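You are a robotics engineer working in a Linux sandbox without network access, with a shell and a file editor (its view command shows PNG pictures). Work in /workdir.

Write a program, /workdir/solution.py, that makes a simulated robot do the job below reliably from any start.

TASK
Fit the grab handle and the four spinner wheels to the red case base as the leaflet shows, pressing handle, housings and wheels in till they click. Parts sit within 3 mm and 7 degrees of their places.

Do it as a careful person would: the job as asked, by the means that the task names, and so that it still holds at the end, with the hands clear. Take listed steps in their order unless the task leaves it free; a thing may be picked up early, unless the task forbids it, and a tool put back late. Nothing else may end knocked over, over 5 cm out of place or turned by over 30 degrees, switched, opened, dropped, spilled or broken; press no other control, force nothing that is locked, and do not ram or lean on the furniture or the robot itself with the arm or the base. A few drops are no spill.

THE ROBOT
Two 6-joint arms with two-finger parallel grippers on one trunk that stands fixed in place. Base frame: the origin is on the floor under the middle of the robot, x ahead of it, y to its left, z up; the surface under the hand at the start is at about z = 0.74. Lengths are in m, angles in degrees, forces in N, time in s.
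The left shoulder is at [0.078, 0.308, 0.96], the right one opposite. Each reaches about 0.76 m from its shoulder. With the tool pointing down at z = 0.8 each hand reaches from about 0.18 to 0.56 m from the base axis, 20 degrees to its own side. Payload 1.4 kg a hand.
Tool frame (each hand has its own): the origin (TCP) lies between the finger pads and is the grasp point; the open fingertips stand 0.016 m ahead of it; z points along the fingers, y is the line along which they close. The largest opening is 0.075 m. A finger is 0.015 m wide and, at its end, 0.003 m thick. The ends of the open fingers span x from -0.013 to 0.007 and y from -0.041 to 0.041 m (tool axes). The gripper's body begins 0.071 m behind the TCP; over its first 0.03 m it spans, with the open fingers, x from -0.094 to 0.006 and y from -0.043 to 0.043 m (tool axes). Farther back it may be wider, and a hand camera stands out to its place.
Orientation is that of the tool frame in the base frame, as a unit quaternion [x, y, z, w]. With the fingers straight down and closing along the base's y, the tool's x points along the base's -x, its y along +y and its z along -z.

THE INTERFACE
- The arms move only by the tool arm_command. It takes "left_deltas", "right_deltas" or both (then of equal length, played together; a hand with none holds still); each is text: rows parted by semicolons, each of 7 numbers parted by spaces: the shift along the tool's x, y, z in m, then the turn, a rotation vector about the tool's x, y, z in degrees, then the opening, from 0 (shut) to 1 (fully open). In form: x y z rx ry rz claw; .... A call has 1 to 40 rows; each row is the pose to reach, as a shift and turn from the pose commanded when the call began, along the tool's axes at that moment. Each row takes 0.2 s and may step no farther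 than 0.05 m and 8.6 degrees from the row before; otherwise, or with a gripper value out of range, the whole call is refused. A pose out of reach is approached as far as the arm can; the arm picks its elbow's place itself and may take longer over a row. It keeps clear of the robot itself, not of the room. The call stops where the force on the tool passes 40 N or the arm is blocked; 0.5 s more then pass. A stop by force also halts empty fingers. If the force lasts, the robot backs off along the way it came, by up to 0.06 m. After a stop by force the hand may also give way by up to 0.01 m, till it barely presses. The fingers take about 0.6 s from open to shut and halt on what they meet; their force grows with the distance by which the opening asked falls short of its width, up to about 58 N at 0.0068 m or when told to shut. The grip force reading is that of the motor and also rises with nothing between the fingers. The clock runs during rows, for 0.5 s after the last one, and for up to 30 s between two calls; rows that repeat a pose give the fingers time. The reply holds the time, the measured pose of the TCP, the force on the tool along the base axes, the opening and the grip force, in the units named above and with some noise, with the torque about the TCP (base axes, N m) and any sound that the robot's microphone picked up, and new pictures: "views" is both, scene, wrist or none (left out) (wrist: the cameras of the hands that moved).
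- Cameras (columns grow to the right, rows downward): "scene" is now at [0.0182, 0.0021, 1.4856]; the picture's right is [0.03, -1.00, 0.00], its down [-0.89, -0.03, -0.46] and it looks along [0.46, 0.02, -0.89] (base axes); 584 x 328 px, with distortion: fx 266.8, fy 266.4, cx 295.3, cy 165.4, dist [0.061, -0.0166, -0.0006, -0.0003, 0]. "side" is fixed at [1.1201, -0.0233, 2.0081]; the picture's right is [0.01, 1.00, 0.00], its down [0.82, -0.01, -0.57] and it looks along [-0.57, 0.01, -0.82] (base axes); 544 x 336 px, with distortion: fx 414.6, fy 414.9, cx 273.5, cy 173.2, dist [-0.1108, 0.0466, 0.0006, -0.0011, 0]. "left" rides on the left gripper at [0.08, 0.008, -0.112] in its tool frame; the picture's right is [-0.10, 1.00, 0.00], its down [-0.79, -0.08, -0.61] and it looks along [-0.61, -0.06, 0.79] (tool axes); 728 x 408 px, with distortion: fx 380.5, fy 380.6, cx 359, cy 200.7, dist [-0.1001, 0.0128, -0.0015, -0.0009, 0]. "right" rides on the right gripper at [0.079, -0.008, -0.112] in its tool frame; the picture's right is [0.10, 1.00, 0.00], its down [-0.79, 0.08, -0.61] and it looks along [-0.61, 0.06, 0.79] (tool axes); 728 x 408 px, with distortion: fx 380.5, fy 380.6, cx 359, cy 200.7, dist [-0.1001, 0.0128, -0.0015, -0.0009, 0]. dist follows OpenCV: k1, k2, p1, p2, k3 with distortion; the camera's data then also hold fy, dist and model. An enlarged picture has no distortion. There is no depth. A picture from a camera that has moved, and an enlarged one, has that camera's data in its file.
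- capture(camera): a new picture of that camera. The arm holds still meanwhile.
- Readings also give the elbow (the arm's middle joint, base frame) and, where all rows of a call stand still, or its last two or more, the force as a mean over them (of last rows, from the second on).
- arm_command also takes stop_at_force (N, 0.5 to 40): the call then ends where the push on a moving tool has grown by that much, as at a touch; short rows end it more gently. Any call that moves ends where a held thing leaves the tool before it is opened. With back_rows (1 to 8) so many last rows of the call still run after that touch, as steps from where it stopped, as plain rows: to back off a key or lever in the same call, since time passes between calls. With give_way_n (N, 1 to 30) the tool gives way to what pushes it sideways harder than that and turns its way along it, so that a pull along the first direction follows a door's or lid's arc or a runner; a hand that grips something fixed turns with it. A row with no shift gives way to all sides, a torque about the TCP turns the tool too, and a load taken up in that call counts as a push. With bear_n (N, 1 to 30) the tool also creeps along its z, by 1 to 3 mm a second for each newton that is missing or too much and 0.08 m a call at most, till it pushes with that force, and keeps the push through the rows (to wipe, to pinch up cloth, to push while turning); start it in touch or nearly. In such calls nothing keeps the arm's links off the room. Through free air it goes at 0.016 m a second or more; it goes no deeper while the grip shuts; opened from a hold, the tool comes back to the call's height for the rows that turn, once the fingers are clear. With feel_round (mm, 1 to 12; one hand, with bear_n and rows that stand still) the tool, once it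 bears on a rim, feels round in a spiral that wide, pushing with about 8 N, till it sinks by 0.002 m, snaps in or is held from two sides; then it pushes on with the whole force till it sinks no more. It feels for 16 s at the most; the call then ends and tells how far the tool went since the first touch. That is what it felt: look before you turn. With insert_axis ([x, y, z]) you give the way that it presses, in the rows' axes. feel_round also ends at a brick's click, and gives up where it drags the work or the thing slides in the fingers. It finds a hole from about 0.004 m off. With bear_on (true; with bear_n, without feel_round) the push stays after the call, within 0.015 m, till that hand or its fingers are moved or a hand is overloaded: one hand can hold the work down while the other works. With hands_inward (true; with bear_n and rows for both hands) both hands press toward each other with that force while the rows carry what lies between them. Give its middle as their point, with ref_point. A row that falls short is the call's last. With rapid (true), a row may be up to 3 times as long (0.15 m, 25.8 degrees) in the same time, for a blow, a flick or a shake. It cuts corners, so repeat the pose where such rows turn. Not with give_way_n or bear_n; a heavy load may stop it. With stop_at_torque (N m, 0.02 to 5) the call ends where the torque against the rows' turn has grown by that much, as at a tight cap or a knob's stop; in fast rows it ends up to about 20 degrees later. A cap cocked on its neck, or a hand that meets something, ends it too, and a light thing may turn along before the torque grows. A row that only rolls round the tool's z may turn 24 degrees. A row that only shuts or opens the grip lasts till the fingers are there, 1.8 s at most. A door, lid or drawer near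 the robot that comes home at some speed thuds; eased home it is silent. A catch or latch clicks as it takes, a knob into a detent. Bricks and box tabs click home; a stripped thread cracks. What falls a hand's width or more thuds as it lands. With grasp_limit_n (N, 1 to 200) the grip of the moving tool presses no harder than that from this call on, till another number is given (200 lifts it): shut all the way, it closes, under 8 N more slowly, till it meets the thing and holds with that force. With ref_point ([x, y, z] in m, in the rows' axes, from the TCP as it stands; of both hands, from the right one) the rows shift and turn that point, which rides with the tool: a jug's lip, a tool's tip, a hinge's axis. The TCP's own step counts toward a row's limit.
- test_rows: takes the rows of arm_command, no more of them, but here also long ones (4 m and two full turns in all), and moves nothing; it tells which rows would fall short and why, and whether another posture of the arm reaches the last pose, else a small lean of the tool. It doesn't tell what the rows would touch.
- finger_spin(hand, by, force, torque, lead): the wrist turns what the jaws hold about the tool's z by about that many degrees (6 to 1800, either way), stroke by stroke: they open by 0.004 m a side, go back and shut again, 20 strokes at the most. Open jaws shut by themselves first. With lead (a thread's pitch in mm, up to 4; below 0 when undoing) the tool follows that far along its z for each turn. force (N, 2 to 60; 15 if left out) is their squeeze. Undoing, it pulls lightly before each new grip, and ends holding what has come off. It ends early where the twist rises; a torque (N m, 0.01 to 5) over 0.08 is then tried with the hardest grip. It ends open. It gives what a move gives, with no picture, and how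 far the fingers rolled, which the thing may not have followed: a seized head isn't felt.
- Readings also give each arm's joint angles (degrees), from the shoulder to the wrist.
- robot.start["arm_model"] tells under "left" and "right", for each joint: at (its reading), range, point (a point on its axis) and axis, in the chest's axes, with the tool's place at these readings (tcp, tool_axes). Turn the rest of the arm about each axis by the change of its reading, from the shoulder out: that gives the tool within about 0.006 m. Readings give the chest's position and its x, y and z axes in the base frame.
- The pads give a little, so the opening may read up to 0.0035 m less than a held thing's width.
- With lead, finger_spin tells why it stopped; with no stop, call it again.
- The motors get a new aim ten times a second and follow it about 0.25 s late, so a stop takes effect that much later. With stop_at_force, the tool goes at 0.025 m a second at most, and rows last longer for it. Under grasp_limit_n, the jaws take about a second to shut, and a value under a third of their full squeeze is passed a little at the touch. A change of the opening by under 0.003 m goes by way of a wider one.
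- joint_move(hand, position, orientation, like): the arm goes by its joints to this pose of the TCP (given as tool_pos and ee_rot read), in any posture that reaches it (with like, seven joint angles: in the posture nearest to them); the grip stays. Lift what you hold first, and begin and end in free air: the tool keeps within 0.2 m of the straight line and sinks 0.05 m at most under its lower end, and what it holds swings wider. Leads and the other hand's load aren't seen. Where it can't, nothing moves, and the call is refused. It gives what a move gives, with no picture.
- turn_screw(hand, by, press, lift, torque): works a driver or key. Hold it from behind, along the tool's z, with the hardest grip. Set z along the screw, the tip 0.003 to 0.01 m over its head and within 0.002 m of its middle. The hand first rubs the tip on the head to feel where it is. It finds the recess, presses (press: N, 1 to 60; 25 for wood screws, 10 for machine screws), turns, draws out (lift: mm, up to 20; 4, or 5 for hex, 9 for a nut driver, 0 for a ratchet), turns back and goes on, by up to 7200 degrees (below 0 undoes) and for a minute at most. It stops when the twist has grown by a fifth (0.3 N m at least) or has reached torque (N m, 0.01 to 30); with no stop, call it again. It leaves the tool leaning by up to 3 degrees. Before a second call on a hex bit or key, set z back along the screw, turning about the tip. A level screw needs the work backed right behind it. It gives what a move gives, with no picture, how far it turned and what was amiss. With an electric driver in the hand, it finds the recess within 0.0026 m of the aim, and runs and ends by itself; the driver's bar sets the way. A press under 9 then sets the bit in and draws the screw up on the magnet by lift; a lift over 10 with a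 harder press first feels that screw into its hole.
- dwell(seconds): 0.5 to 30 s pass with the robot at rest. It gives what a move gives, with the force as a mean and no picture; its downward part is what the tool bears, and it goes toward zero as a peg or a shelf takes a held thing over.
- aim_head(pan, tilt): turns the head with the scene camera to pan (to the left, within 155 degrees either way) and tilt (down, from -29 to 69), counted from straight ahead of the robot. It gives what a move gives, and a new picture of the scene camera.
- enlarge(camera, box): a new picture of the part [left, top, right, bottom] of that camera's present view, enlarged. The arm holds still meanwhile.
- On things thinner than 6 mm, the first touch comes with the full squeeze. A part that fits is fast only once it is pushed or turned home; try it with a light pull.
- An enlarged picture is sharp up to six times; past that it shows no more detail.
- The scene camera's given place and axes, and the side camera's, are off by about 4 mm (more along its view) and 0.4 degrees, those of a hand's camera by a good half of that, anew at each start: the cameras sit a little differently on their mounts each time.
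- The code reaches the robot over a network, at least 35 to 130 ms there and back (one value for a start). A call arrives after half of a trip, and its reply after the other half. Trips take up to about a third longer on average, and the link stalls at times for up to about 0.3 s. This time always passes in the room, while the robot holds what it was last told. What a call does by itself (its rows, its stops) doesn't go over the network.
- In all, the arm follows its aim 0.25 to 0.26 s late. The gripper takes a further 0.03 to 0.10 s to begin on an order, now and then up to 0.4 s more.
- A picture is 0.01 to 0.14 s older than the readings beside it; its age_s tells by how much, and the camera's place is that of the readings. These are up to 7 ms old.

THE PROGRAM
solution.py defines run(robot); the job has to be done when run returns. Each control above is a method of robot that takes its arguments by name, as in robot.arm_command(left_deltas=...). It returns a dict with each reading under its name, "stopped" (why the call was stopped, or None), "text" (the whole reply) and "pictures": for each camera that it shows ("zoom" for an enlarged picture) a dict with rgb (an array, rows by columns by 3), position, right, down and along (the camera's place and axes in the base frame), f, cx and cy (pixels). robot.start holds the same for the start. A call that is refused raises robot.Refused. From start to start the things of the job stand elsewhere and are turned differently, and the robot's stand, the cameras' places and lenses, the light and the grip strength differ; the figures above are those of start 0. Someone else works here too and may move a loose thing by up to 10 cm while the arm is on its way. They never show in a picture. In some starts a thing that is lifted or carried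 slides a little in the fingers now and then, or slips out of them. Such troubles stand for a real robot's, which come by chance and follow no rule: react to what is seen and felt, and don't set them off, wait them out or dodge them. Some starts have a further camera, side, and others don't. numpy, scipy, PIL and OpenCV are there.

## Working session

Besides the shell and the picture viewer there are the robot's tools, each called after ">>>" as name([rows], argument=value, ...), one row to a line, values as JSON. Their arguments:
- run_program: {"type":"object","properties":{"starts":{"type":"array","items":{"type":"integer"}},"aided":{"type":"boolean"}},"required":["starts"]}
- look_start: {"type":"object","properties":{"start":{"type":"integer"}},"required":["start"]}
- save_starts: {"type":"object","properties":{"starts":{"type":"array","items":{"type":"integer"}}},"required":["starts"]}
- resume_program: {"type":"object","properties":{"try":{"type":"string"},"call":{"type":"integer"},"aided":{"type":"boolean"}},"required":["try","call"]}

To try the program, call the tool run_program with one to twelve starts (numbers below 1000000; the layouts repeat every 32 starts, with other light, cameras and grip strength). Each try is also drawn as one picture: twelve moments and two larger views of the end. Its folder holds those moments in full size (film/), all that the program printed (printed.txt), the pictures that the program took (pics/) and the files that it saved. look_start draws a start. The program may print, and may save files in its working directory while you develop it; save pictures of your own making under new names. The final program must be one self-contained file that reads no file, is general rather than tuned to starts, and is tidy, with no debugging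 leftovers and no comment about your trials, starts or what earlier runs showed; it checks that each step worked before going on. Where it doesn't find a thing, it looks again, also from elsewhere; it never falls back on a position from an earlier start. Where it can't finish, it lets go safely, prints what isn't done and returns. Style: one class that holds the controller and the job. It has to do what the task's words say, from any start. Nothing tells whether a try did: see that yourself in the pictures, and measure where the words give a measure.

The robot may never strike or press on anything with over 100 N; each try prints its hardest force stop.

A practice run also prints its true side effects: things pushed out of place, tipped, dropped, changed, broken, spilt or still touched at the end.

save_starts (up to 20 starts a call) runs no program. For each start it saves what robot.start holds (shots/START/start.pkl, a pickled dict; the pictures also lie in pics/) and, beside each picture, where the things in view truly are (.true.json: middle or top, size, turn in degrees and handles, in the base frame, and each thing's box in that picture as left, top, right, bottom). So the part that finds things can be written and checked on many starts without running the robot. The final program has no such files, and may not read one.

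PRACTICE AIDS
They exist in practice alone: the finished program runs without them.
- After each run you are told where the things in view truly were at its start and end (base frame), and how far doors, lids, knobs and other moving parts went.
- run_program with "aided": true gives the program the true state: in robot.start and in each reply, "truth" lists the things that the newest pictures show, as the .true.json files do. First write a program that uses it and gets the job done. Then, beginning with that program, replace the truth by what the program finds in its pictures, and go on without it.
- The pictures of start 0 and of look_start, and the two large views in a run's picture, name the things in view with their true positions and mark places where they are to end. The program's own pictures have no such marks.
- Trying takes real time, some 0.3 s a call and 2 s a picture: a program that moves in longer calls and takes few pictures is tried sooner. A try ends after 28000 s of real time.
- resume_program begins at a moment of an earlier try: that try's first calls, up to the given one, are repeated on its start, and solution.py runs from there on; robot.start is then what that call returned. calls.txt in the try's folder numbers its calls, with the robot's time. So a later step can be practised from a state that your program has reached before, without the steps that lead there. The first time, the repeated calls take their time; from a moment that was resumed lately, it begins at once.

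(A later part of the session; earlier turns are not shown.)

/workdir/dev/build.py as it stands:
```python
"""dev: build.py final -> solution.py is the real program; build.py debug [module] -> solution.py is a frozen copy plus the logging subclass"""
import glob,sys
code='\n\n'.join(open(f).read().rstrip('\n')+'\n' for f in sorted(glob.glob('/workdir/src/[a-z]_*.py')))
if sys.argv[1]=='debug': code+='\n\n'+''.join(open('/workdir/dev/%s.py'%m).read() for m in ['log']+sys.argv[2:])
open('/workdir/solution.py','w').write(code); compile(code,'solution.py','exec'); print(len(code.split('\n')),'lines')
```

```bash
cd /workdir && cat src/b_shapes.py src/c_things.py
```

```text
# ---------------------------------------------------------------- shapes

DARK, STEEL, RED, ORANGE, CREAM, GREEN, ANY = range(7)
ALONG_X = np.array([[0, 0, 1.0], [1, 0, 0], [0, 1, 0]])
CORNERS = np.array([[1, 1], [-1, 1], [-1, -1], [1, -1]])


def oblong(z, width, depth, radius=0.0, x=0.0, y=0.0, steps=4):
    angle = np.arange(4)[:, None] * np.pi / 2 + (np.linspace(0, np.pi / 2, steps + 1) if radius else np.zeros(1))
    corner = CORNERS * [width / 2 - radius, depth / 2 - radius] + [x, y]
    flat = (corner[:, None] + radius * np.dstack([np.cos(angle), np.sin(angle)])).reshape(-1, 2)
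    return np.c_[flat, np.full(len(flat), z)]


def circle(z, diameter, x=0.0, y=0.0, steps=32):
    angle = np.arange(steps) * 2 * np.pi / steps
    return np.c_[x + diameter / 2 * np.cos(angle), y + diameter / 2 * np.sin(angle), np.full(steps, z)]


def loft(rings, colours, rooted=False, axes=np.eye(3)):
    """The skin over a row of rings; a rooted one grows out of another skin.

    An edge is a row of: start, end, the normals and colours to its left and right, whether it is a root.
    """
    P = np.array(rings) @ axes.T * MM
    Q = np.roll(P, -1, axis=1)
    k, n = P.shape[:2]
    side = unit(np.cross(Q[1:] - P[:-1], P[1:] - Q[:-1]))
    caps = unit(np.cross(P, Q).sum(axis=1))
    normal = np.concatenate([np.tile(caps[0] * (1 if rooted else -1), (1, n, 1)), side, np.tile(caps[-1], (1, n, 1))])
    colour = np.broadcast_to(np.array(colours)[..., None], (k + 1, n))
    faces = [np.stack([P[:-1], Q[:-1], Q[1:]], axis=2), np.stack([P[:-1], Q[1:], P[1:]], axis=2),
             np.stack([np.tile(P[-1, 0], (n - 2, 1)), P[-1, 1:-1], P[-1, 2:]], axis=1)]
    if not rooted:
        faces.append(np.stack([np.tile(P[0, 0], (n - 2, 1)), P[0, 2:], P[0, 1:-1]], axis=1))
    root = np.zeros((k, n, 1))
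    root[0] = rooted
    around = np.dstack([P, Q, normal[1:], normal[:-1], colour[1:], colour[:-1], root])
    upward = np.dstack([P[:-1], P[1:], np.roll(side, 1, axis=1), side, colour[1:-1], colour[1:-1], root[1:]])
    return Record(faces=np.vstack([f.reshape(-1, 3, 3) for f in faces]), hulls=[P.reshape(-1, 3)],
                  edges=np.vstack([around.reshape(-1, 15), upward.reshape(-1, 15)]))


def solid(*shapes):
    return Record(faces=np.vstack([s.faces for s in shapes]), edges=np.vstack([s.edges for s in shapes]),
                  hulls=[hull for s in shapes for hull in s.hulls])


def moved(shape, T):
    e, R = shape.edges, T[:3, :3]
    edges = np.c_[apply(T, e[:, :3]), apply(T, e[:, 3:6]), e[:, 6:9] @ R.T, e[:, 9:12] @ R.T, e[:, 12:]]
    return Record(faces=apply(T, shape.faces), edges=edges, hulls=[apply(T, hull) for hull in shape.hulls])


def surface(shape, spacing=1.2 * MM):
    """Points strewn over a shape's faces."""
    F, chance = shape.faces, np.random.default_rng(0)
    area = norm(np.cross(F[:, 1] - F[:, 0], F[:, 2] - F[:, 0]), axis=1) / 2
    face = chance.choice(len(F), int(area.sum() / spacing ** 2), p=area / area.sum())
    return np.einsum('ij,ijk->ik', chance.dirichlet(np.ones(3), len(face)), F[face])


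def base_shape():
    def socket(x, y, width, depth, wall, radius):
        rim = [oblong(z, width + 2 * wall, depth + 2 * wall, radius, x, y) for z in (44, 53)]
        well = [oblong(z, width + flare, depth + flare, 0.3, x, y) for z, flare in ((53, 3), (51.5, 0), (44.05, 0))]
        return loft(rim + well, RED, True)
    body = [oblong(z, 300 - 2 * inset, 190 - 2 * inset, 22 - inset, steps=6) for z, inset in ((5.7, 0), (38, 0), (44, 5))]
    return solid(loft([oblong(z, 302, 192, 23, steps=6) for z in (0, 5.7)], DARK), loft(body, RED, True),
                 *[socket(x, y, 36.6, 36.6, 6.1, 5.3) for x, y in CORNERS * (112, 57)],
                 *[socket(x, 0, 14.6, 18.6, 4.1, 3.4) for x in (-45, 45)],
                 *[loft([oblong(z, 156, 7, 0, 0, y) for z in (44, 44.6)], RED, True) for y in (-65.5, -44.5, 44.5, 65.5)])


def handle_shape():
    bar = [oblong(z, 116 - 2 * inset, 22 - 2 * inset, 8 - inset) for z, inset in ((15.7, 2.5), (18, 0), (24.7, 0), (27.7, 2.7))]
    return solid(loft(bar, DARK), *[loft([oblong(z, 13.8, 17.8, 1, x, steps=2) for z in (-9, 0)], DARK) for x in (-45, 45)],
                 *[loft([oblong(z, 17.8, 22, 2.7, x, steps=2) for z in (0, 17)], DARK) for x in (-45, 45)])


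def housing_shape():
    dome = [circle(z, d) for z, d in ((7.8, 42.1), (18.9, 28.6), (18.9, 13.6), (17.4, 10.7), (7.85, 10.7))]
    return solid(loft([oblong(z, 35.8, 35.8, 2) for z in (-9, 0)], DARK), loft([oblong(z, 54, 54, 9) for z in (0, 7.8)], DARK),
                 loft(dome, DARK, True),
                 *[loft([circle(z, 4.6, x, y, 12) for z in (7.8, 8.5)], ANY, True) for x, y in CORNERS * 20.1])


def fork_shape():
    profile = np.array([(-13.4, 5), (13.1, 5), (23.9, 22.7), (23.9, 28.6), (0.75, 28.6), (-13.4, 10)])
    prongs = [[oblong(28.6, 13, 6.3, 0, 0, y), oblong(36.1, 13, 6.3, 0, 0, y), oblong(39.6, 9.5, 2.05, 0, 0, y + lean)]
              for y, lean in ((5.65, -0.3), (20.15, 0.3))]
    return solid(loft([circle(z, d, steps=20) for z, d in ((-18.5, 7.4), (-17.2, 10), (0, 10))], STEEL),
                 loft([circle(z, 29.2) for z in (0, 5)], STEEL),
                 loft([np.c_[profile, np.full(6, x)] for x in (-6.5, 6.5)], STEEL, axes=ALONG_X),
                 *[loft(rings, STEEL, True) for rings in prongs])


def wheel_shape():
    disc = [circle(x, d) for x, d in ((7.2, 34.8), (7.2, 46.7), (8.5, 50), (18, 50), (19.3, 46.7), (19.3, 34.6),
                                      (19.3, 30.2), (17.3, 29.2))]
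    colours = [ORANGE] + [DARK] * 5 + [ORANGE] * 3
    return solid(loft(disc, colours, axes=ALONG_X), loft(disc, colours, axes=rz(np.pi) @ ALONG_X),
                 loft([circle(x, 7, steps=12) for x in (-7.2, 7.2)], ANY, axes=ALONG_X))


def fork_stand_shape():
    peg = ((6, 21.5), (24.5, 21.5), (24.5, 10.6), (6.05, 10.6))
    return solid(loft([oblong(z, 124, 124, 2, steps=2) for z in (0, 6)], [ANY, ANY, CREAM]),
                 *[loft([circle(z, d, x, y, 16) for z, d in peg], ANY, True) for x, y in CORNERS * 34])


def wheel_stand_shape():
    return solid(loft([oblong(z, 144, 152, 2, steps=2) for z in (0, 6)], [ANY, ANY, CREAM]),
                 *[loft([oblong(z, 132, 4, 0, 0, y) for z in (6, 10)], ANY, True) for y in (-61, -27, 27, 61)])


def leaflet_shape():
    return loft([oblong(z, 2, 420, 0, z * np.tan(30 * DEG)) for z in (0, 257)], ANY)


FINGER = ((-66, -62, 12, 25), (-51, -48, 12.2, 17.8), (-13.5, -26.6, 8.5, 6.5), (6.6, -12.9, 6.9, 4.3), (16, -3.7, 6.6, 2.9))


def finger_shape(opening, pad=0.0):
    """Both fingers in the tool's axes; a section of FINGER is z, the back's and the front's x, the thickness."""
    return solid(*[loft([oblong(z + pad * (z > 10), front - back + 2 * pad, thick + 2 * pad, 0, (front + back) / 2,
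                                side * (opening / MM + thick) / 2) for z, back, front, thick in FINGER], DARK, True)
                   for side in (1, -1)])
# ---------------------------------------------------------------- the kinds of things

FULL_OPENING = 0.075
LEAST_PLAY = 3 * MM
PADS = pose(p=(0, 0, 0.009))
AROUND = np.radians(np.arange(0, 360, 15))


def thing(name, shape, colours, downs=((0, 0, -1),), yaws=AROUND, top=0):
    """downs are the ways in which it can rest, the likeliest first; top is the height at which parts can lie on it.

    Its rest poses are centred over the origin.
    """
    corners = np.vstack(shape.hulls)
    middle = (corners.min(axis=0) + corners.max(axis=0)) / 2
    rests = []
    for down in downs:
        R = aligning(down, -Z_AXIS)
        rests.append(pose(rz(yaws)) @ pose(R, (*-(R @ middle)[:2], -(corners @ R[2]).min())))
    return Record(name=name, shape=shape, colours=list(colours), count=1, middle=middle, rests=np.array(rests), top=top * MM,
                  points=surface(shape), extent=np.ptp(corners, axis=0), size=2 * norm(corners - middle, axis=1).max())


def fingers_fit(points, width):
    """Whether the fingers can shut on this width and touch nothing else of a part (points in the tool's axes)."""
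    x, y, z = points.T / MM
    depths, *sections = np.transpose(FINGER)
    back, front, thick = (np.interp(z, depths, section) for section in sections)
    proud = np.abs(y) - width / 2 / MM
    within = (z < depths[-1] + 1.5) & (x > back - 1.5) & (x < front + 1.5) & (proud < thick + LEAST_PLAY / MM)
    return z.min() > -54 and not np.any(within & (proud > 0.8))


def grips_of(kind, holds):
    """Tool poses in a part's axes. Those that its symmetries turn into one another share a sort.

    A hold is: the middle between the touched faces, their normal, their distance, how far ahead of the TCP that
    middle may lie, and the risk of holding there.
    """
    def key(T):
        return tuple(np.rint(T[:3].ravel() * 1e3 + 0.123).astype(int))
    grips, points = {}, kind.points[::2]
    for middle, normal, width, depths, risk in holds:
        frame = pose(aligning(Y_AXIS, normal), np.multiply(middle, MM))
        for angle, flip, depth in product(AROUND, (0, np.pi), depths):
            grip = backed(frame @ pose(ry(angle) @ rz(flip)), depth * MM)
            if key(grip) not in grips and fingers_fit(apply(inv(grip), points), width * MM):
                extra = 0.3 * depths.index(depth)
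                grips.update({key(T): (T, width * MM, risk + extra, len(grips)) for T in kind.symmetries @ grip})
    poses, widths, risks, sorts = map(np.array, zip(*grips.values()))
    return Record(poses=poses, widths=widths, risks=risks, sorts=np.unique(sorts, return_inverse=True)[1])


def part(kind, symmetries, holds, seats, mouths, tip, catch, clicks=True):
    """mouths are the heights over its seat at which it enters something, tip is the point that enters, and catch is
    by how much that may miss for the chamfers to lead it in.
    """
    kind.symmetries, kind.seats = pose(np.array(symmetries)), pose(p=np.multiply(seats, MM))
    kind.mouths, kind.tip, kind.catch, kind.clicks = np.multiply(mouths, MM), np.multiply(tip, MM), catch * MM, clicks
    kind.count, kind.grips = len(seats), grips_of(kind, holds)
    return kind


SOCKETS = np.c_[CORNERS * (112, 57), np.full(4, 53)]
AXLE = np.array([0, 12.9, 32])

BASE = thing('case base', base_shape(), [RED], yaws=AROUND / 2, top=44)
LEAFLET = thing('leaflet', leaflet_shape(), [CREAM, STEEL, DARK, RED, ORANGE], yaws=np.radians(np.arange(-50, 51, 5)))
STANDS = [thing('fork stand', fork_stand_shape(), [CREAM], yaws=AROUND[::2] / 4, top=6),
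          thing('wheel stand', wheel_stand_shape(), [CREAM], yaws=AROUND / 2, top=6)]
HANDLE = part(thing('grab handle', handle_shape(), [DARK], [(0, 0, -1), (0, 1, 0), (0, 0, 1)]),
              rz(AROUND[::12]),
              [((0, 0, 21.5), Y_AXIS, 22, (4, 9), 0), ((22, 0, 21.5), Y_AXIS, 22, (4,), 1.5),
               ((45, 0, 19), Y_AXIS, 22, (4,), 3), ((45, 0, 6), X_AXIS, 17.8, (9,), 4)],
              [(0, 0, 53)], [9], (0, 0, -9), 1.9)
HOUSING = part(thing('swivel housing', housing_shape(), [DARK], [(0, 0, -1), (0, 0, 1), (0, 1, 0)]),
               rz(AROUND[::6]),
               [((0, 0, 4), Y_AXIS, 54, (8, 11), 0), ((12, 0, 4), Y_AXIS, 54, (9,), 2), ((-12, 0, 4), Y_AXIS, 54, (9,), 2)],
               SOCKETS, [9], (0, 0, -9), 1.9)
FORK = part(thing('wheel fork', fork_shape(), [STEEL], [(0, 0.925, -0.379), (0.968, 0, 0.252), (-0.968, 0, 0.252),
                                                        (0.955, 0.291, 0.049), (-0.955, 0.291, 0.049), (0, -0.857, 0.515)]),
            [np.eye(3)],
            [((0, 7, 19), X_AXIS, 13, (7, 10), 0), ((0, 12, 27), X_AXIS, 13, (8,), 1),
             *[((0, 11.6, z), Y_AXIS, 24.6, (10, 12), 1) for z in (32.5, 34.5)],
             *[((0, 0, 2.5), R[0], 29.2, (9, 11.5), 3) for R in rz(AROUND[:12])],
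             *[((0, 0, -12), R[0], 10, (10, 12), 2) for R in rz(AROUND[:12])]],
            SOCKETS + (0, 0, 18.9), [18.5], (0, 0, -18.5), 3, clicks=False)
WHEEL = part(thing('twin wheel', wheel_shape(), [DARK, ORANGE], [(0, 0, -1), (1, 0, 0)]),
             [rx(angle) @ rz(flip) for angle in AROUND for flip in (0, np.pi)],
             [((0, 0, 0), X_AXIS, 38.6, (0, 9), 0), ((13.25, 0, 18), X_AXIS, 12.1, (8,), 3), ((13.25, 0, 0), Y_AXIS, 50, (6,), 3)],
             SOCKETS + (0, 0, 18.9) + AXLE, [30, 9.6], (0, 0, 0), 2.7)
PARTS = [HANDLE, HOUSING, FORK, WHEEL]


def covers(item, point, margin=0.0):
    """Whether a point lies over a thing that stands upright."""
    return np.all(np.abs(apply(inv(item.pose), point) - item.kind.middle)[:2] < item.kind.extent[:2] / 2 + margin)


def near(T, kind, other):
    return norm(apply(T, kind.middle) - other[:3, 3]) < kind.size / 2 + 0.07
```

```bash
cd /workdir && python3 dev/build.py debug
```

```text
1808 lines
```

>>> run_program(starts=[0,1,3])

```text
start 0: the program ran to its end; ended at 749 s after 644 calls; force stops 0; side effects: none; picture: runs/013_start0/film.png
truly, at the start (base frame, m): red case base middle [0.413, -0.001, 0.767], turned -90.0 degrees; wheel fork middle [0.38, 0.225, 0.754], turned -165.0 degrees; wheel fork middle [0.471, 0.289, 0.76], turned -106.0 degrees; wheel fork middle [0.588, 0.02, 0.753], turned 26.0 degrees; wheel fork middle [0.55, 0.096, 0.754], turned 37.0 degrees; swivel housing middle [0.516, 0.408, 0.754], turned 0.0 degrees; twin wheel middle [0.243, -0.069, 0.765], turned -99.0 degrees; swivel housing middle [0.265, 0.329, 0.754], turned -168.0 degrees; twin wheel middle [0.327, -0.32, 0.765], turned 123.0 degrees; swivel housing middle [0.261, 0.003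, 0.754], turned -72.0 degrees; twin wheel middle [0.462, -0.424, 0.765], turned -108.0 degrees; swivel housing middle [0.267, 0.177, 0.754], turned -164.0 degrees; twin wheel middle [0.597, -0.403, 0.765], turned -158.0 degrees; grab handle middle [0.286, -0.278, 0.758], turned 88.0 degrees; wheel stand middle [0.473, -0.277, 0.745], turned -84.0 degrees; fork stand middle [0.498, 0.272, 0.752], turned -107.0 degrees
truly, at the end (base frame, m): red case base middle [0.411, -0.004, 0.766], turned -90.0 degrees; wheel fork middle [0.471, -0.116, 0.823], turned -90.0 degrees; wheel fork middle [0.359, 0.109, 0.823], turned -90.0 degrees; wheel fork middle [0.357, -0.116, 0.823], turned -90.0 degrees; wheel fork middle [0.472, 0.108, 0.823], turned -89.0 degrees; swivel housing middle [0.354, 0.108, 0.798], turned 90.0 degrees; twin wheel middle [0.368, 0.109, 0.844], turned -90.0 degrees; swivel housing middle [0.468, 0.108, 0.798], turned 89.0 degrees; twin wheel middle [0.481, 0.108, 0.844], turned 91.0 degrees; swivel housing middle [0.467, -0.116, 0.798], turned 180.0 degrees; twin wheel middle [0.48, -0.116, 0.844], turned -90.0 degrees; swivel housing middle [0.353, -0.116, 0.798], turned 180.0 degrees; twin wheel middle [0.366, -0.116, 0.844], turned -90.0 degrees; grab handle middle [0.411, -0.004, 0.803], turned 90.0 degrees; wheel stand middle [0.473, -0.277, 0.745], turned -84.0 degrees; fork stand middle [0.498, 0.272, 0.752], turned -107.0 degrees
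Setback: the grab handle isn't where it was
Setback: the right arm stopped: stopped in row 2 (right hand): the held thing left the tool; the commanded pose is now the measured one
All parts are fitted.

start 1: the program ran to its end; ended at 800 s after 726 calls; force stops 0; side effects: cb wheel0 is still touched; picture: runs/013_start1/film.png
truly, at the start (base frame, m): red case base middle [0.455, 0.08, 0.767], turned -90.0 degrees; wheel fork middle [0.394, 0.429, 0.754], turned 84.0 degrees; wheel fork middle [0.537, 0.423, 0.756], turned -174.0 degrees; wheel fork middle [0.663, 0.348, 0.754], turned -3.0 degrees; wheel fork middle [0.387, 0.4, 0.754], turned -115.0 degrees; swivel housing middle [0.306, 0.197, 0.754], turned 78.0 degrees; twin wheel middle [0.498, -0.098, 0.765], turned -64.0 degrees; swivel housing middle [0.309, 0.298, 0.754], turned -86.0 degrees; twin wheel middle [0.353, -0.3, 0.765], turned -107.0 degrees; swivel housing middle [0.304, 0.11, 0.754], turned 156.0 degrees; twin wheel middle [0.364, -0.211, 0.765], turned 53.0 degrees; swivel housing middle [0.429, 0.312, 0.754], turned -29.0 degrees; twin wheel middle [0.646, -0.297, 0.765], turned -64.0 degrees; grab handle middle [0.284, -0.264, 0.758], turned -100.0 degrees; wheel stand middle [0.506, -0.195, 0.745], turned -87.0 degrees; fork stand middle [0.55, 0.355, 0.752], turned -90.0 degrees
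truly, at the end (base frame, m): red case base middle [0.453, 0.079, 0.766], turned -90.0 degrees; wheel fork middle [0.514, -0.033, 0.823], turned -90.0 degrees; wheel fork middle [0.515, 0.191, 0.823], turned -91.0 degrees; wheel fork middle [0.401, 0.191, 0.823], turned -90.0 degrees; wheel fork middle [0.4, -0.033, 0.823], turned -90.0 degrees; swivel housing middle [0.51, -0.033, 0.798], turned 90.0 degrees; twin wheel middle [0.318, -0.122, 0.832], turned 0.0 degrees; swivel housing middle [0.396, 0.191, 0.798], turned 0.0 degrees; twin wheel middle [0.408, -0.033, 0.844], turned -90.0 degrees; swivel housing middle [0.51, 0.191, 0.798], turned -90.0 degrees; twin wheel middle [0.409, 0.191, 0.844], turned 90.0 degrees; swivel housing middle [0.396, -0.033, 0.798], turned -90.0 degrees; twin wheel middle [0.523, -0.033, 0.844], turned -90.0 degrees; grab handle middle [0.453, 0.079, 0.803], turned -90.0 degrees; wheel stand middle [0.506, -0.195, 0.745], turned -87.0 degrees
Setback: the base isn't where it was
Setback: out of the left arm's reach
Setback: out of the left arm's reach
Setback: out of the left arm's reach
Setback: out of the left arm's reach
Setback: out of the left arm's reach
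Setback: the twin wheel isn't where it was
Setback: out of the left arm's reach
Setback: out of the left arm's reach
Setback: out of the left arm's reach
Setback: out of the left arm's reach
Setback: out of the left arm's reach
Setback: out of the left arm's reach
Setback: out of the left arm's reach
Setback: out of the left arm's reach
Setback: out of the left arm's reach
Setback: out of the left arm's reach
Setback: out of the left arm's reach
Setback: out of the left arm's reach
Setback: out of the left arm's reach
Setback: out of the left arm's reach
Setback: out of the left arm's reach
Setback: out of the left arm's reach
Setback: out of the left arm's reach
Setback: out of the left arm's reach
Setback: out of the left arm's reach
Setback: out of the left arm's reach
Setback: out of the left arm's reach
Setback: out of the left arm's reach
Setback: out of the left arm's reach
Not fitted: 1 x twin wheel

start 3: the program ran to its end; ended at 548 s after 468 calls; force stops 0; side effects: none; picture: runs/013_start3/film.png
truly, at the start (base frame, m): red case base middle [0.398, -0.012, 0.767], turned 87.0 degrees; wheel fork middle [0.222, 0.149, 0.753], turned -56.0 degrees; wheel fork middle [0.565, 0.299, 0.754], turned 7.0 degrees; wheel fork middle [0.434, 0.344, 0.754], turned 132.0 degrees; wheel fork middle [0.282, 0.429, 0.754], turned 4.0 degrees; swivel housing middle [0.232, 0.08, 0.754], turned 82.0 degrees; twin wheel middle [0.317, -0.231, 0.765], turned -101.0 degrees; swivel housing middle [0.242, 0.287, 0.754], turned 49.0 degrees; twin wheel middle [0.603, -0.328, 0.765], turned 62.0 degrees; swivel housing middle [0.599, 0.352, 0.754], turned 126.0 degrees; twin wheel middle [0.203, -0.047, 0.765], turned -103.0 degrees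; swivel housing middle [0.335, 0.302, 0.754], turned 78.0 degrees; twin wheel middle [0.417, -0.449, 0.765], turned 12.0 degrees; grab handle middle [0.253, -0.334, 0.758], turned 164.0 degrees; wheel stand middle [0.425, -0.3, 0.745], turned -90.0 degrees; fork stand middle [0.45, 0.255, 0.752], turned -90.0 degrees
truly, at the end (base frame, m): red case base middle [0.397, -0.011, 0.767], turned 87.0 degrees; wheel fork middle [0.222, 0.149, 0.753], turned -56.0 degrees; wheel fork middle [0.565, 0.299, 0.754], turned 9.0 degrees; wheel fork middle [0.455, 0.098, 0.823], turned 84.0 degrees; wheel fork middle [0.313, 0.303, 0.754], turned 5.0 degrees; swivel housing middle [0.448, -0.126, 0.798], turned 87.0 degrees; twin wheel middle [0.317, -0.231, 0.765], turned -101.0 degrees; swivel housing middle [0.46, 0.098, 0.798], turned 177.0 degrees; twin wheel middle [0.603, -0.328, 0.765], turned 62.0 degrees; swivel housing middle [0.334, -0.12, 0.798], turned 87.0 degrees; twin wheel middle [0.203, -0.047, 0.765], turned -103.0 degrees; swivel housing middle [0.346, 0.104, 0.798], turned -93.0 degrees; twin wheel middle [0.417, -0.449, 0.765], turned 12.0 degrees; grab handle middle [0.397, -0.011, 0.803], turned -93.0 degrees; wheel stand middle [0.425, -0.3, 0.745], turned -90.0 degrees; fork stand middle [0.45, 0.255, 0.752], turned -90.0 degrees
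Setback: out of the left arm's reach
Setback: out of the left arm's reach
Setback: out of the left arm's reach
Setback: out of the left arm's reach
Setback: the left arm stopped: stopped in row 10 (left hand): the arm was blocked; the commanded pose is now the measured one
Setback: out of the left arm's reach
Setback: out of the left arm's reach
Setback: out of the left arm's reach
Setback: the wheel fork didn't go in
Setback: out of the left arm's reach
Setback: out of the left arm's reach
Setback: out of the left arm's reach
Setback: out of the left arm's reach
Setback: out of the left arm's reach
Setback: out of the left arm's reach
Setback: out of the left arm's reach
Setback: out of the left arm's reach
Setback: out of the left arm's reach
Setback: out of the left arm's reach
Setback: out of the left arm's reach
Setback: out of the left arm's reach
Setback: out of the left arm's reach
Setback: out of the left arm's reach
Setback: out of the left arm's reach
Setback: out of the left arm's reach
Setback: out of the left arm's reach
Setback: out of the left arm's reach
Setback: out of the left arm's reach
Setback: out of the left arm's reach
Setback: out of the left arm's reach
Not fitted: 3 x wheel fork, 4 x twin wheel
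```

View /workdir/runs/013_start0/film.png

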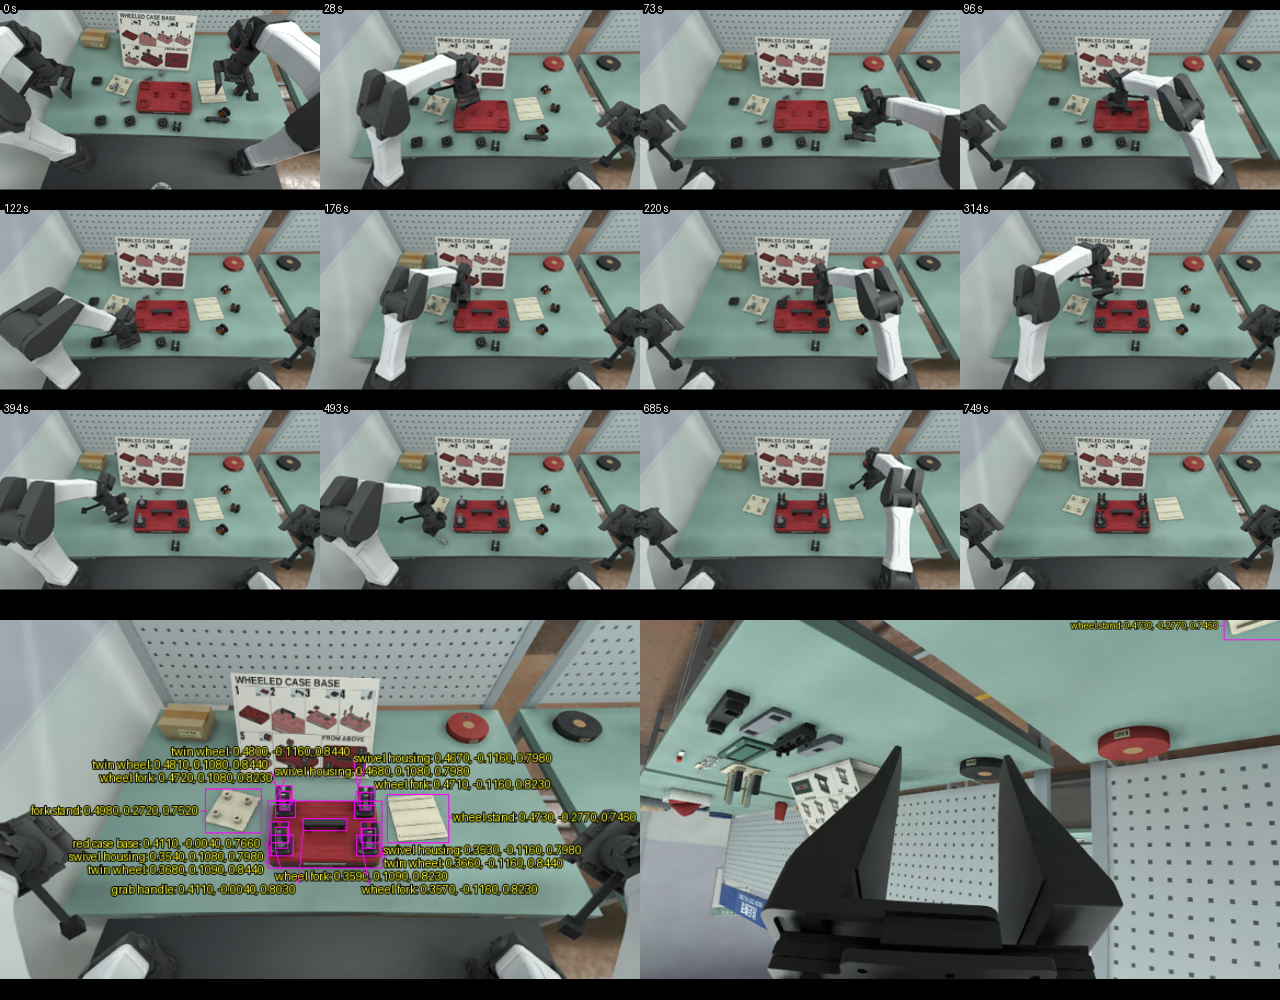

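```bash
cd /workdir && for n in 0 1 3; do echo == $n; grep -E "^(PLAN|STATION|CHECKED|SETBACK|LABEL|END|   HEARD|   STOPPED)" runs/013_start$n/log.txt | cut -c1-130 | uniq | head -75; done
```

```text
== 0
LABEL -0.72 yaw 90
PLAN skew -62 grab handle left (0.186 0.088 0.754) up 15 risk 34.7 tilt 30 cpu 1.0
SETBACK call 35 RuntimeError: the grab handle isn't where it was
PLAN skew 0 grab handle right (0.292 -0.274 0.749) up 0 risk 0.2 tilt 15 cpu 0.3
STATION (0.418 0.001 0.793) seat final onward 0.0 tilt 15 call 56
   HEARD snap call 79
CHECKED grab handle done
PLAN skew 0 swivel housing left (0.273 0.178 0.749) up 1 risk 1.3 tilt 15 cpu 0.3
STATION (0.360 -0.111 0.793) seat final onward 2.3 tilt 14 call 102
   HEARD snap call 118
CHECKED swivel housing done
PLAN skew 0 swivel housing left (0.271 0.330 0.749) up 1 risk 1.3 tilt 15 cpu 0.3
STATION (0.475 0.112 0.793) seat final onward 0.0 tilt 15 call 139
   HEARD snap call 150
CHECKED swivel housing done
PLAN skew 0 swivel housing right (0.266 0.005 0.749) up 1 risk 2.7 tilt 16 cpu 0.2
STATION (0.474 -0.112 0.793) seat final onward 0.0 tilt 15 call 174
   HEARD snap call 187
CHECKED swivel housing done
PLAN skew 0 swivel housing left (0.522 0.409 0.749) up 1 risk 0.8 tilt 1 cpu 0.2
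STATION (0.361 0.113 0.793) seat final onward 0.0 tilt 0 call 210
   HEARD snap call 222
CHECKED swivel housing done
PLAN skew 0 wheel fork left (0.560 0.090 0.753) up 58 risk 4.2 tilt 29 cpu 5.4
STATION (0.474 0.113 0.812) seat relay onward 3.3 tilt 45 call 243
CHECKED wheel fork not done
PLAN skew 0 wheel fork left (0.475 0.113 0.812) up 0 risk 0.3 tilt 15 cpu 0.9
STATION (0.475 0.113 0.812) seat final onward 0.0 tilt 15 call 278
CHECKED wheel fork done
PLAN skew 0 wheel fork left (0.466 0.294 0.760) up 68 risk 8.9 tilt 8 cpu 2.5
STATION (0.360 0.113 0.812) seat final onward 2.2 tilt 75 call 310
CHECKED wheel fork done
PLAN skew 0 wheel fork left (0.383 0.237 0.754) up 69 risk 4.8 tilt 21 cpu 7.8
STATION (0.291 0.437 0.754) table relay onward 4.3 tilt 23 call 346
PLAN skew 0 wheel fork left (0.294 0.433 0.754) up 69 risk 1.3 tilt 24 cpu 1.7
STATION (0.475 -0.112 0.812) seat final onward 0.0 tilt 44 call 371
CHECKED wheel fork done
PLAN skew 0 wheel fork left (0.582 0.021 0.756) up 106 risk 17.0 tilt 23 cpu 6.6
STATION (0.286 0.216 0.755) table relay onward 14.5 tilt 21 call 406
PLAN skew 0 wheel fork right (0.284 0.213 0.756) up 105 risk 8.6 tilt 45 cpu 0.5
   STOPPED stopped in row 2 (right hand): the held thing left the tool; the commanded pose is now the measured one call 432
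SETBACK call 432 RuntimeError: the right arm stopped: stopped in row 2 (right hand): the held thing left the tool; the commanded p
PLAN skew 0 wheel fork right (0.285 0.211 0.760) up 103 risk 11.8 tilt 45 cpu 0.9
STATION (0.360 -0.112 0.812) seat final onward 0.0 tilt 61 call 455
CHECKED wheel fork done
PLAN skew 0 twin wheel right (0.466 -0.420 0.765) up 3 risk 0.1 tilt 3 cpu 0.4
STATION (0.483 -0.116 0.844) seat final onward 0.0 tilt 14 call 493
   HEARD snap call 513
CHECKED twin wheel done
PLAN skew 0 twin wheel right (0.335 -0.316 0.765) up 8 risk 1.0 tilt 7 cpu 0.4
STATION (0.485 0.109 0.844) seat final onward 0.0 tilt 43 call 535
   HEARD snap call 565
CHECKED twin wheel done
PLAN skew 0 twin wheel right (0.601 -0.399 0.765) up 35 risk 0.3 tilt 25 cpu 0.3
STATION (0.371 -0.115 0.844) seat final onward 0.0 tilt 1 call 586
   HEARD snap call 599
CHECKED twin wheel done
PLAN skew 0 twin wheel left (0.248 -0.067 0.765) up 4 risk 3.2 tilt 4 cpu 0.3
STATION (0.371 0.109 0.844) seat final onward 0.0 tilt 0 call 622
   HEARD snap call 638
CHECKED twin wheel done
END clock 749 real 804 cpu 114
== 1
LABEL -0.85 yaw 90
PLAN skew 0 grab handle right (0.280 -0.263 0.750) up 1 risk 0.9 tilt 31 cpu 0.2
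STATION (0.449 0.079 0.793) seat final onward 0.0 tilt 30 call 42
   HEARD snap call 66
CHECKED grab handle done
PLAN skew 0 swivel housing left (0.299 0.108 0.749) up 1 risk 1.1 tilt 15 cpu 0.3
STATION (0.505 0.190 0.793) seat final onward 0.0 tilt 15 call 90
   HEARD snap call 114
CHECKED swivel housing done
PLAN skew 0 swivel housing left (0.422 0.309 0.749) up 1 risk 3.5 tilt 29 cpu 0.2
STATION (0.506 -0.035 0.793) seat final onward 0.0 tilt 29 call 136
SETBACK call 138 RuntimeError: the base isn't where it was
STATION (0.506 -0.035 0.793) seat final onward 0.0 tilt 30 call 147
SETBACK call 147 RuntimeError: out of the left arm's reach
STATION (0.392 -0.035 0.793) seat final onward 2.3 tilt 30 call 158
   HEARD snap call 168
CHECKED swivel housing done
PLAN skew 0 swivel housing left (0.303 0.295 0.749) up 1 risk 3.1 tilt 1 cpu 0.2
STATION (0.388 0.190 0.793) seat final onward 2.3 tilt 0 call 189
   HEARD snap call 198
CHECKED swivel housing done
PLAN skew 0 swivel housing right (0.300 0.195 0.749) up 1 risk 3.6 tilt 30 cpu 0.2
STATION (0.505 -0.033 0.793) seat final onward 0.0 tilt 30 call 219
   HEARD snap call 239
CHECKED swivel housing done
PLAN skew 0 wheel fork left (0.369 0.400 0.754) up 69 risk 4.2 tilt 24 cpu 1.0
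SETBACK call 251 RuntimeError: out of the left arm's reach
PLAN skew 0 wheel fork left (0.529 0.430 0.754) up 53 risk 5.6 tilt 24 cpu 1.6
STATION (0.502 0.190 0.812) seat relay onward 3.6 tilt 44 call 266
CHECKED wheel fork not done
PLAN skew 0 wheel fork left (0.504 0.189 0.812) up 0 risk 0.7 tilt 15 cpu 1.1
STATION (0.504 0.189 0.812) seat final onward 0.0 tilt 14 call 307
CHECKED wheel fork done
PLAN skew 0 wheel fork left (0.369 0.400 0.754) up 69 risk 6.9 tilt 9 cpu 2.7
STATION (0.390 -0.034 0.812) seat final onward 2.3 tilt 61 call 338
CHECKED wheel fork done
PLAN skew 0 wheel fork left (0.398 0.425 0.753) up 65 risk 7.6 tilt 20 cpu 1.3
STATION (0.506 -0.034 0.812) seat relay onward 6.4 tilt 46 call 372
SETBACK call 372 RuntimeError: out of the left arm's reach
STATION (0.320 -0.134 0.754) table relay onward 4.9 tilt 22 call 383
PLAN skew 0 wheel fork right (0.320 -0.132 0.753) up 68 risk 1.9 tilt 23 cpu 1.3
STATION (0.506 -0.034 0.812) seat final onward 0.0 tilt 45 call 409
CHECKED wheel fork done
PLAN skew 0 wheel fork left (0.654 0.335 0.754) up 68 risk 10.8 tilt 28 cpu 5.9
SETBACK call 437 RuntimeError: out of the left arm's reach
PLAN skew 0 wheel fork left (0.654 0.335 0.754) up 68 risk 10.7 tilt 40 cpu 5.0
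SETBACK call 443 RuntimeError: out of the left arm's reach
PLAN skew 0 wheel fork left (0.654 0.335 0.754) up 68 risk 11.4 tilt 28 cpu 5.6
STATION (0.322 0.276 0.754) table relay onward 4.3 tilt 33 call 460
PLAN skew 0 wheel fork left (0.323 0.273 0.754) up 69 risk 1.3 tilt 24 cpu 0.5
STATION (0.391 0.190 0.812) seat final onward 0.0 tilt 45 call 486
CHECKED wheel fork done
PLAN skew 0 twin wheel right (0.640 -0.294 0.765) up 10 risk 1.4 tilt 35 cpu 0.4
STATION (0.519 -0.033 0.844) seat final onward 0.0 tilt 29 call 521
   HEARD snap call 540
CHECKED twin wheel done
PLAN skew 0 twin wheel right (0.349 -0.299 0.765) up 2 risk 2.4 tilt 2 cpu 0.8
SETBACK call 556 RuntimeError: the twin wheel isn't where it was
PLAN skew 0 twin wheel left (0.360 -0.210 0.765) up 13 risk 0.6 tilt 32 cpu 0.7
STATION (0.519 0.191 0.844) seat final onward 0.0 tilt 14 call 579
SETBACK call 579 RuntimeError: out of the left arm's reach
STATION (0.405 0.191 0.844) seat final onward 2.3 tilt 0 call 590
   HEARD snap call 601
CHECKED twin wheel done
PLAN skew 0 twin wheel right (0.322 -0.376 0.765) up 0 risk 2.4 tilt 0 cpu 0.6
STATION (0.404 -0.033 0.844) seat final onward 2.3 tilt 15 call 623
   HEARD snap call 640
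CHECKED twin wheel done
PLAN skew 0 twin wheel left (0.493 -0.098 0.765) up 33 risk 7.4 tilt 42 cpu 0.3
SETBACK call 652 RuntimeError: out of the left arm's reach
PLAN skew 0 twin wheel left (0.493 -0.099 0.765) up 31 risk 10.5 tilt 44 cpu 0.3
SETBACK call 658 RuntimeError: out of the left arm's reach
PLAN skew 0 twin wheel left (0.493 -0.099 0.765) up 33 risk 9.2 tilt 57 cpu 0.3
SETBACK call 664 RuntimeError: out of the left arm's reach
PLAN skew 0 twin wheel right (0.493 -0.099 0.765) up 32 risk 9.2 tilt 2 cpu 5.7
== 3
LABEL 0.83 yaw 87
PLAN skew 0 grab handle right (0.245 -0.327 0.750) up 1 risk 6.6 tilt 1 cpu 0.2
STATION (0.387 -0.005 0.793) seat final onward 0.0 tilt 0 call 42
   HEARD snap call 53
CHECKED grab handle done
PLAN skew 0 swivel housing left (0.231 0.292 0.749) up 1 risk 3.0 tilt 15 cpu 0.3
STATION (0.450 0.104 0.793) seat final onward 0.0 tilt 14 call 76
   HEARD snap call 88
CHECKED swivel housing done
PLAN skew 0 swivel housing left (0.324 0.308 0.749) up 1 risk 2.0 tilt 30 cpu 0.2
STATION (0.439 -0.120 0.793) seat final onward 0.0 tilt 30 call 109
SETBACK call 109 RuntimeError: out of the left arm's reach
STATION (0.439 -0.120 0.793) seat final onward 0.0 tilt 30 call 120
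SETBACK call 120 RuntimeError: out of the left arm's reach
STATION (0.337 0.110 0.793) seat final onward 2.0 tilt 30 call 131
   HEARD snap call 145
CHECKED swivel housing done
PLAN skew 0 swivel housing right (0.222 0.085 0.749) up 1 risk 3.0 tilt 1 cpu 0.3
STATION (0.439 -0.119 0.793) seat final onward 0.0 tilt 0 call 167
   HEARD snap call 175
CHECKED swivel housing done
PLAN skew 0 swivel housing left (0.586 0.357 0.749) up 1 risk 2.7 tilt 14 cpu 0.3
SETBACK call 189 RuntimeError: out of the left arm's reach
PLAN skew 0 swivel housing left (0.586 0.357 0.749) up 1 risk 4.3 tilt 45 cpu 0.2
STATION (0.325 -0.114 0.793) seat final onward 0.0 tilt 30 call 212
SETBACK call 212 RuntimeError: out of the left arm's reach
   STOPPED stopped in row 10 (left hand): the arm was blocked; the commanded pose is now the measured one call 214
SETBACK call 214 RuntimeError: the left arm stopped: stopped in row 10 (left hand): the arm was blocked; the commanded pose is now
STATION (0.325 -0.114 0.793) seat final onward 0.0 tilt 30 call 225
   HEARD snap call 238
CHECKED swivel housing done
PLAN skew 0 wheel fork left (0.430 0.356 0.753) up 66 risk 5.5 tilt 36 cpu 1.0
STATION (0.450 0.104 0.812) seat relay onward 4.2 tilt 30 call 261
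CHECKED wheel fork not done
PLAN skew 0 wheel fork left (0.450 0.105 0.812) up 0 risk 1.2 tilt 15 cpu 1.2
SETBACK call 288 RuntimeError: out of the left arm's reach
PLAN skew 0 wheel fork left (0.450 0.105 0.812) up 0 risk 4.2 tilt 0 cpu 1.1
STATION (0.450 0.105 0.812) seat final onward 0.0 tilt 1 call 312
SETBACK call 312 RuntimeError: out of the left arm's reach
STATION (0.337 0.111 0.812) seat final onward 2.3 tilt 1 call 323
CHECKED wheel fork not done
PLAN skew 0 wheel fork left (0.335 0.111 0.812) up 0 risk 1.6 tilt 30 cpu 1.3
STATION (0.449 0.105 0.812) seat final onward 0.0 tilt 28 call 355
CHECKED wheel fork done
PLAN skew 0 wheel fork left (0.552 0.293 0.754) up 68 risk 6.8 tilt 24 cpu 3.5
SETBACK call 379 RuntimeError: out of the left arm's reach
PLAN skew 0 wheel fork left (0.271 0.423 0.753) up 63 risk 6.8 tilt 9 cpu 3.0
STATION (0.439 -0.119 0.812) seat relay onward 3.9 tilt 60 call 401
SETBACK call 429 RuntimeError: the wheel fork didn't go in
SETBACK call 432 RuntimeError: out of the left arm's reach
SETBACK call 435 RuntimeError: out of the left arm's reach
SETBACK call 436 RuntimeError: out of the left arm's reach
SETBACK call 437 RuntimeError: out of the left arm's reach
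SETBACK call 438 RuntimeError: out of the left arm's reach
SETBACK call 439 RuntimeError: out of the left arm's reach
SETBACK call 440 RuntimeError: out of the left arm's reach
SETBACK call 441 RuntimeError: out of the left arm's reach
SETBACK call 442 RuntimeError: out of the left arm's reach
SETBACK call 443 RuntimeError: out of the left arm's reach
SETBACK call 444 RuntimeError: out of the left arm's reach
SETBACK call 445 RuntimeError: out of the left arm's reach
SETBACK call 448 RuntimeError: out of the left arm's reach
SETBACK call 449 RuntimeError: out of the left arm's reach
SETBACK call 450 RuntimeError: out of the left arm's reach
SETBACK call 451 RuntimeError: out of the left arm's reach
SETBACK call 452 RuntimeError: out of the left arm's reach
SETBACK call 453 RuntimeError: out of the left arm's reach
SETBACK call 454 RuntimeError: out of the left arm's reach
SETBACK call 455 RuntimeError: out of the left arm's reach
SETBACK call 456 RuntimeError: out of the left arm's reach
STATION (0.297 0.305 0.753) table relay onward 50.0 tilt 13 call 459
END clock 548 real 561 cpu 90
```

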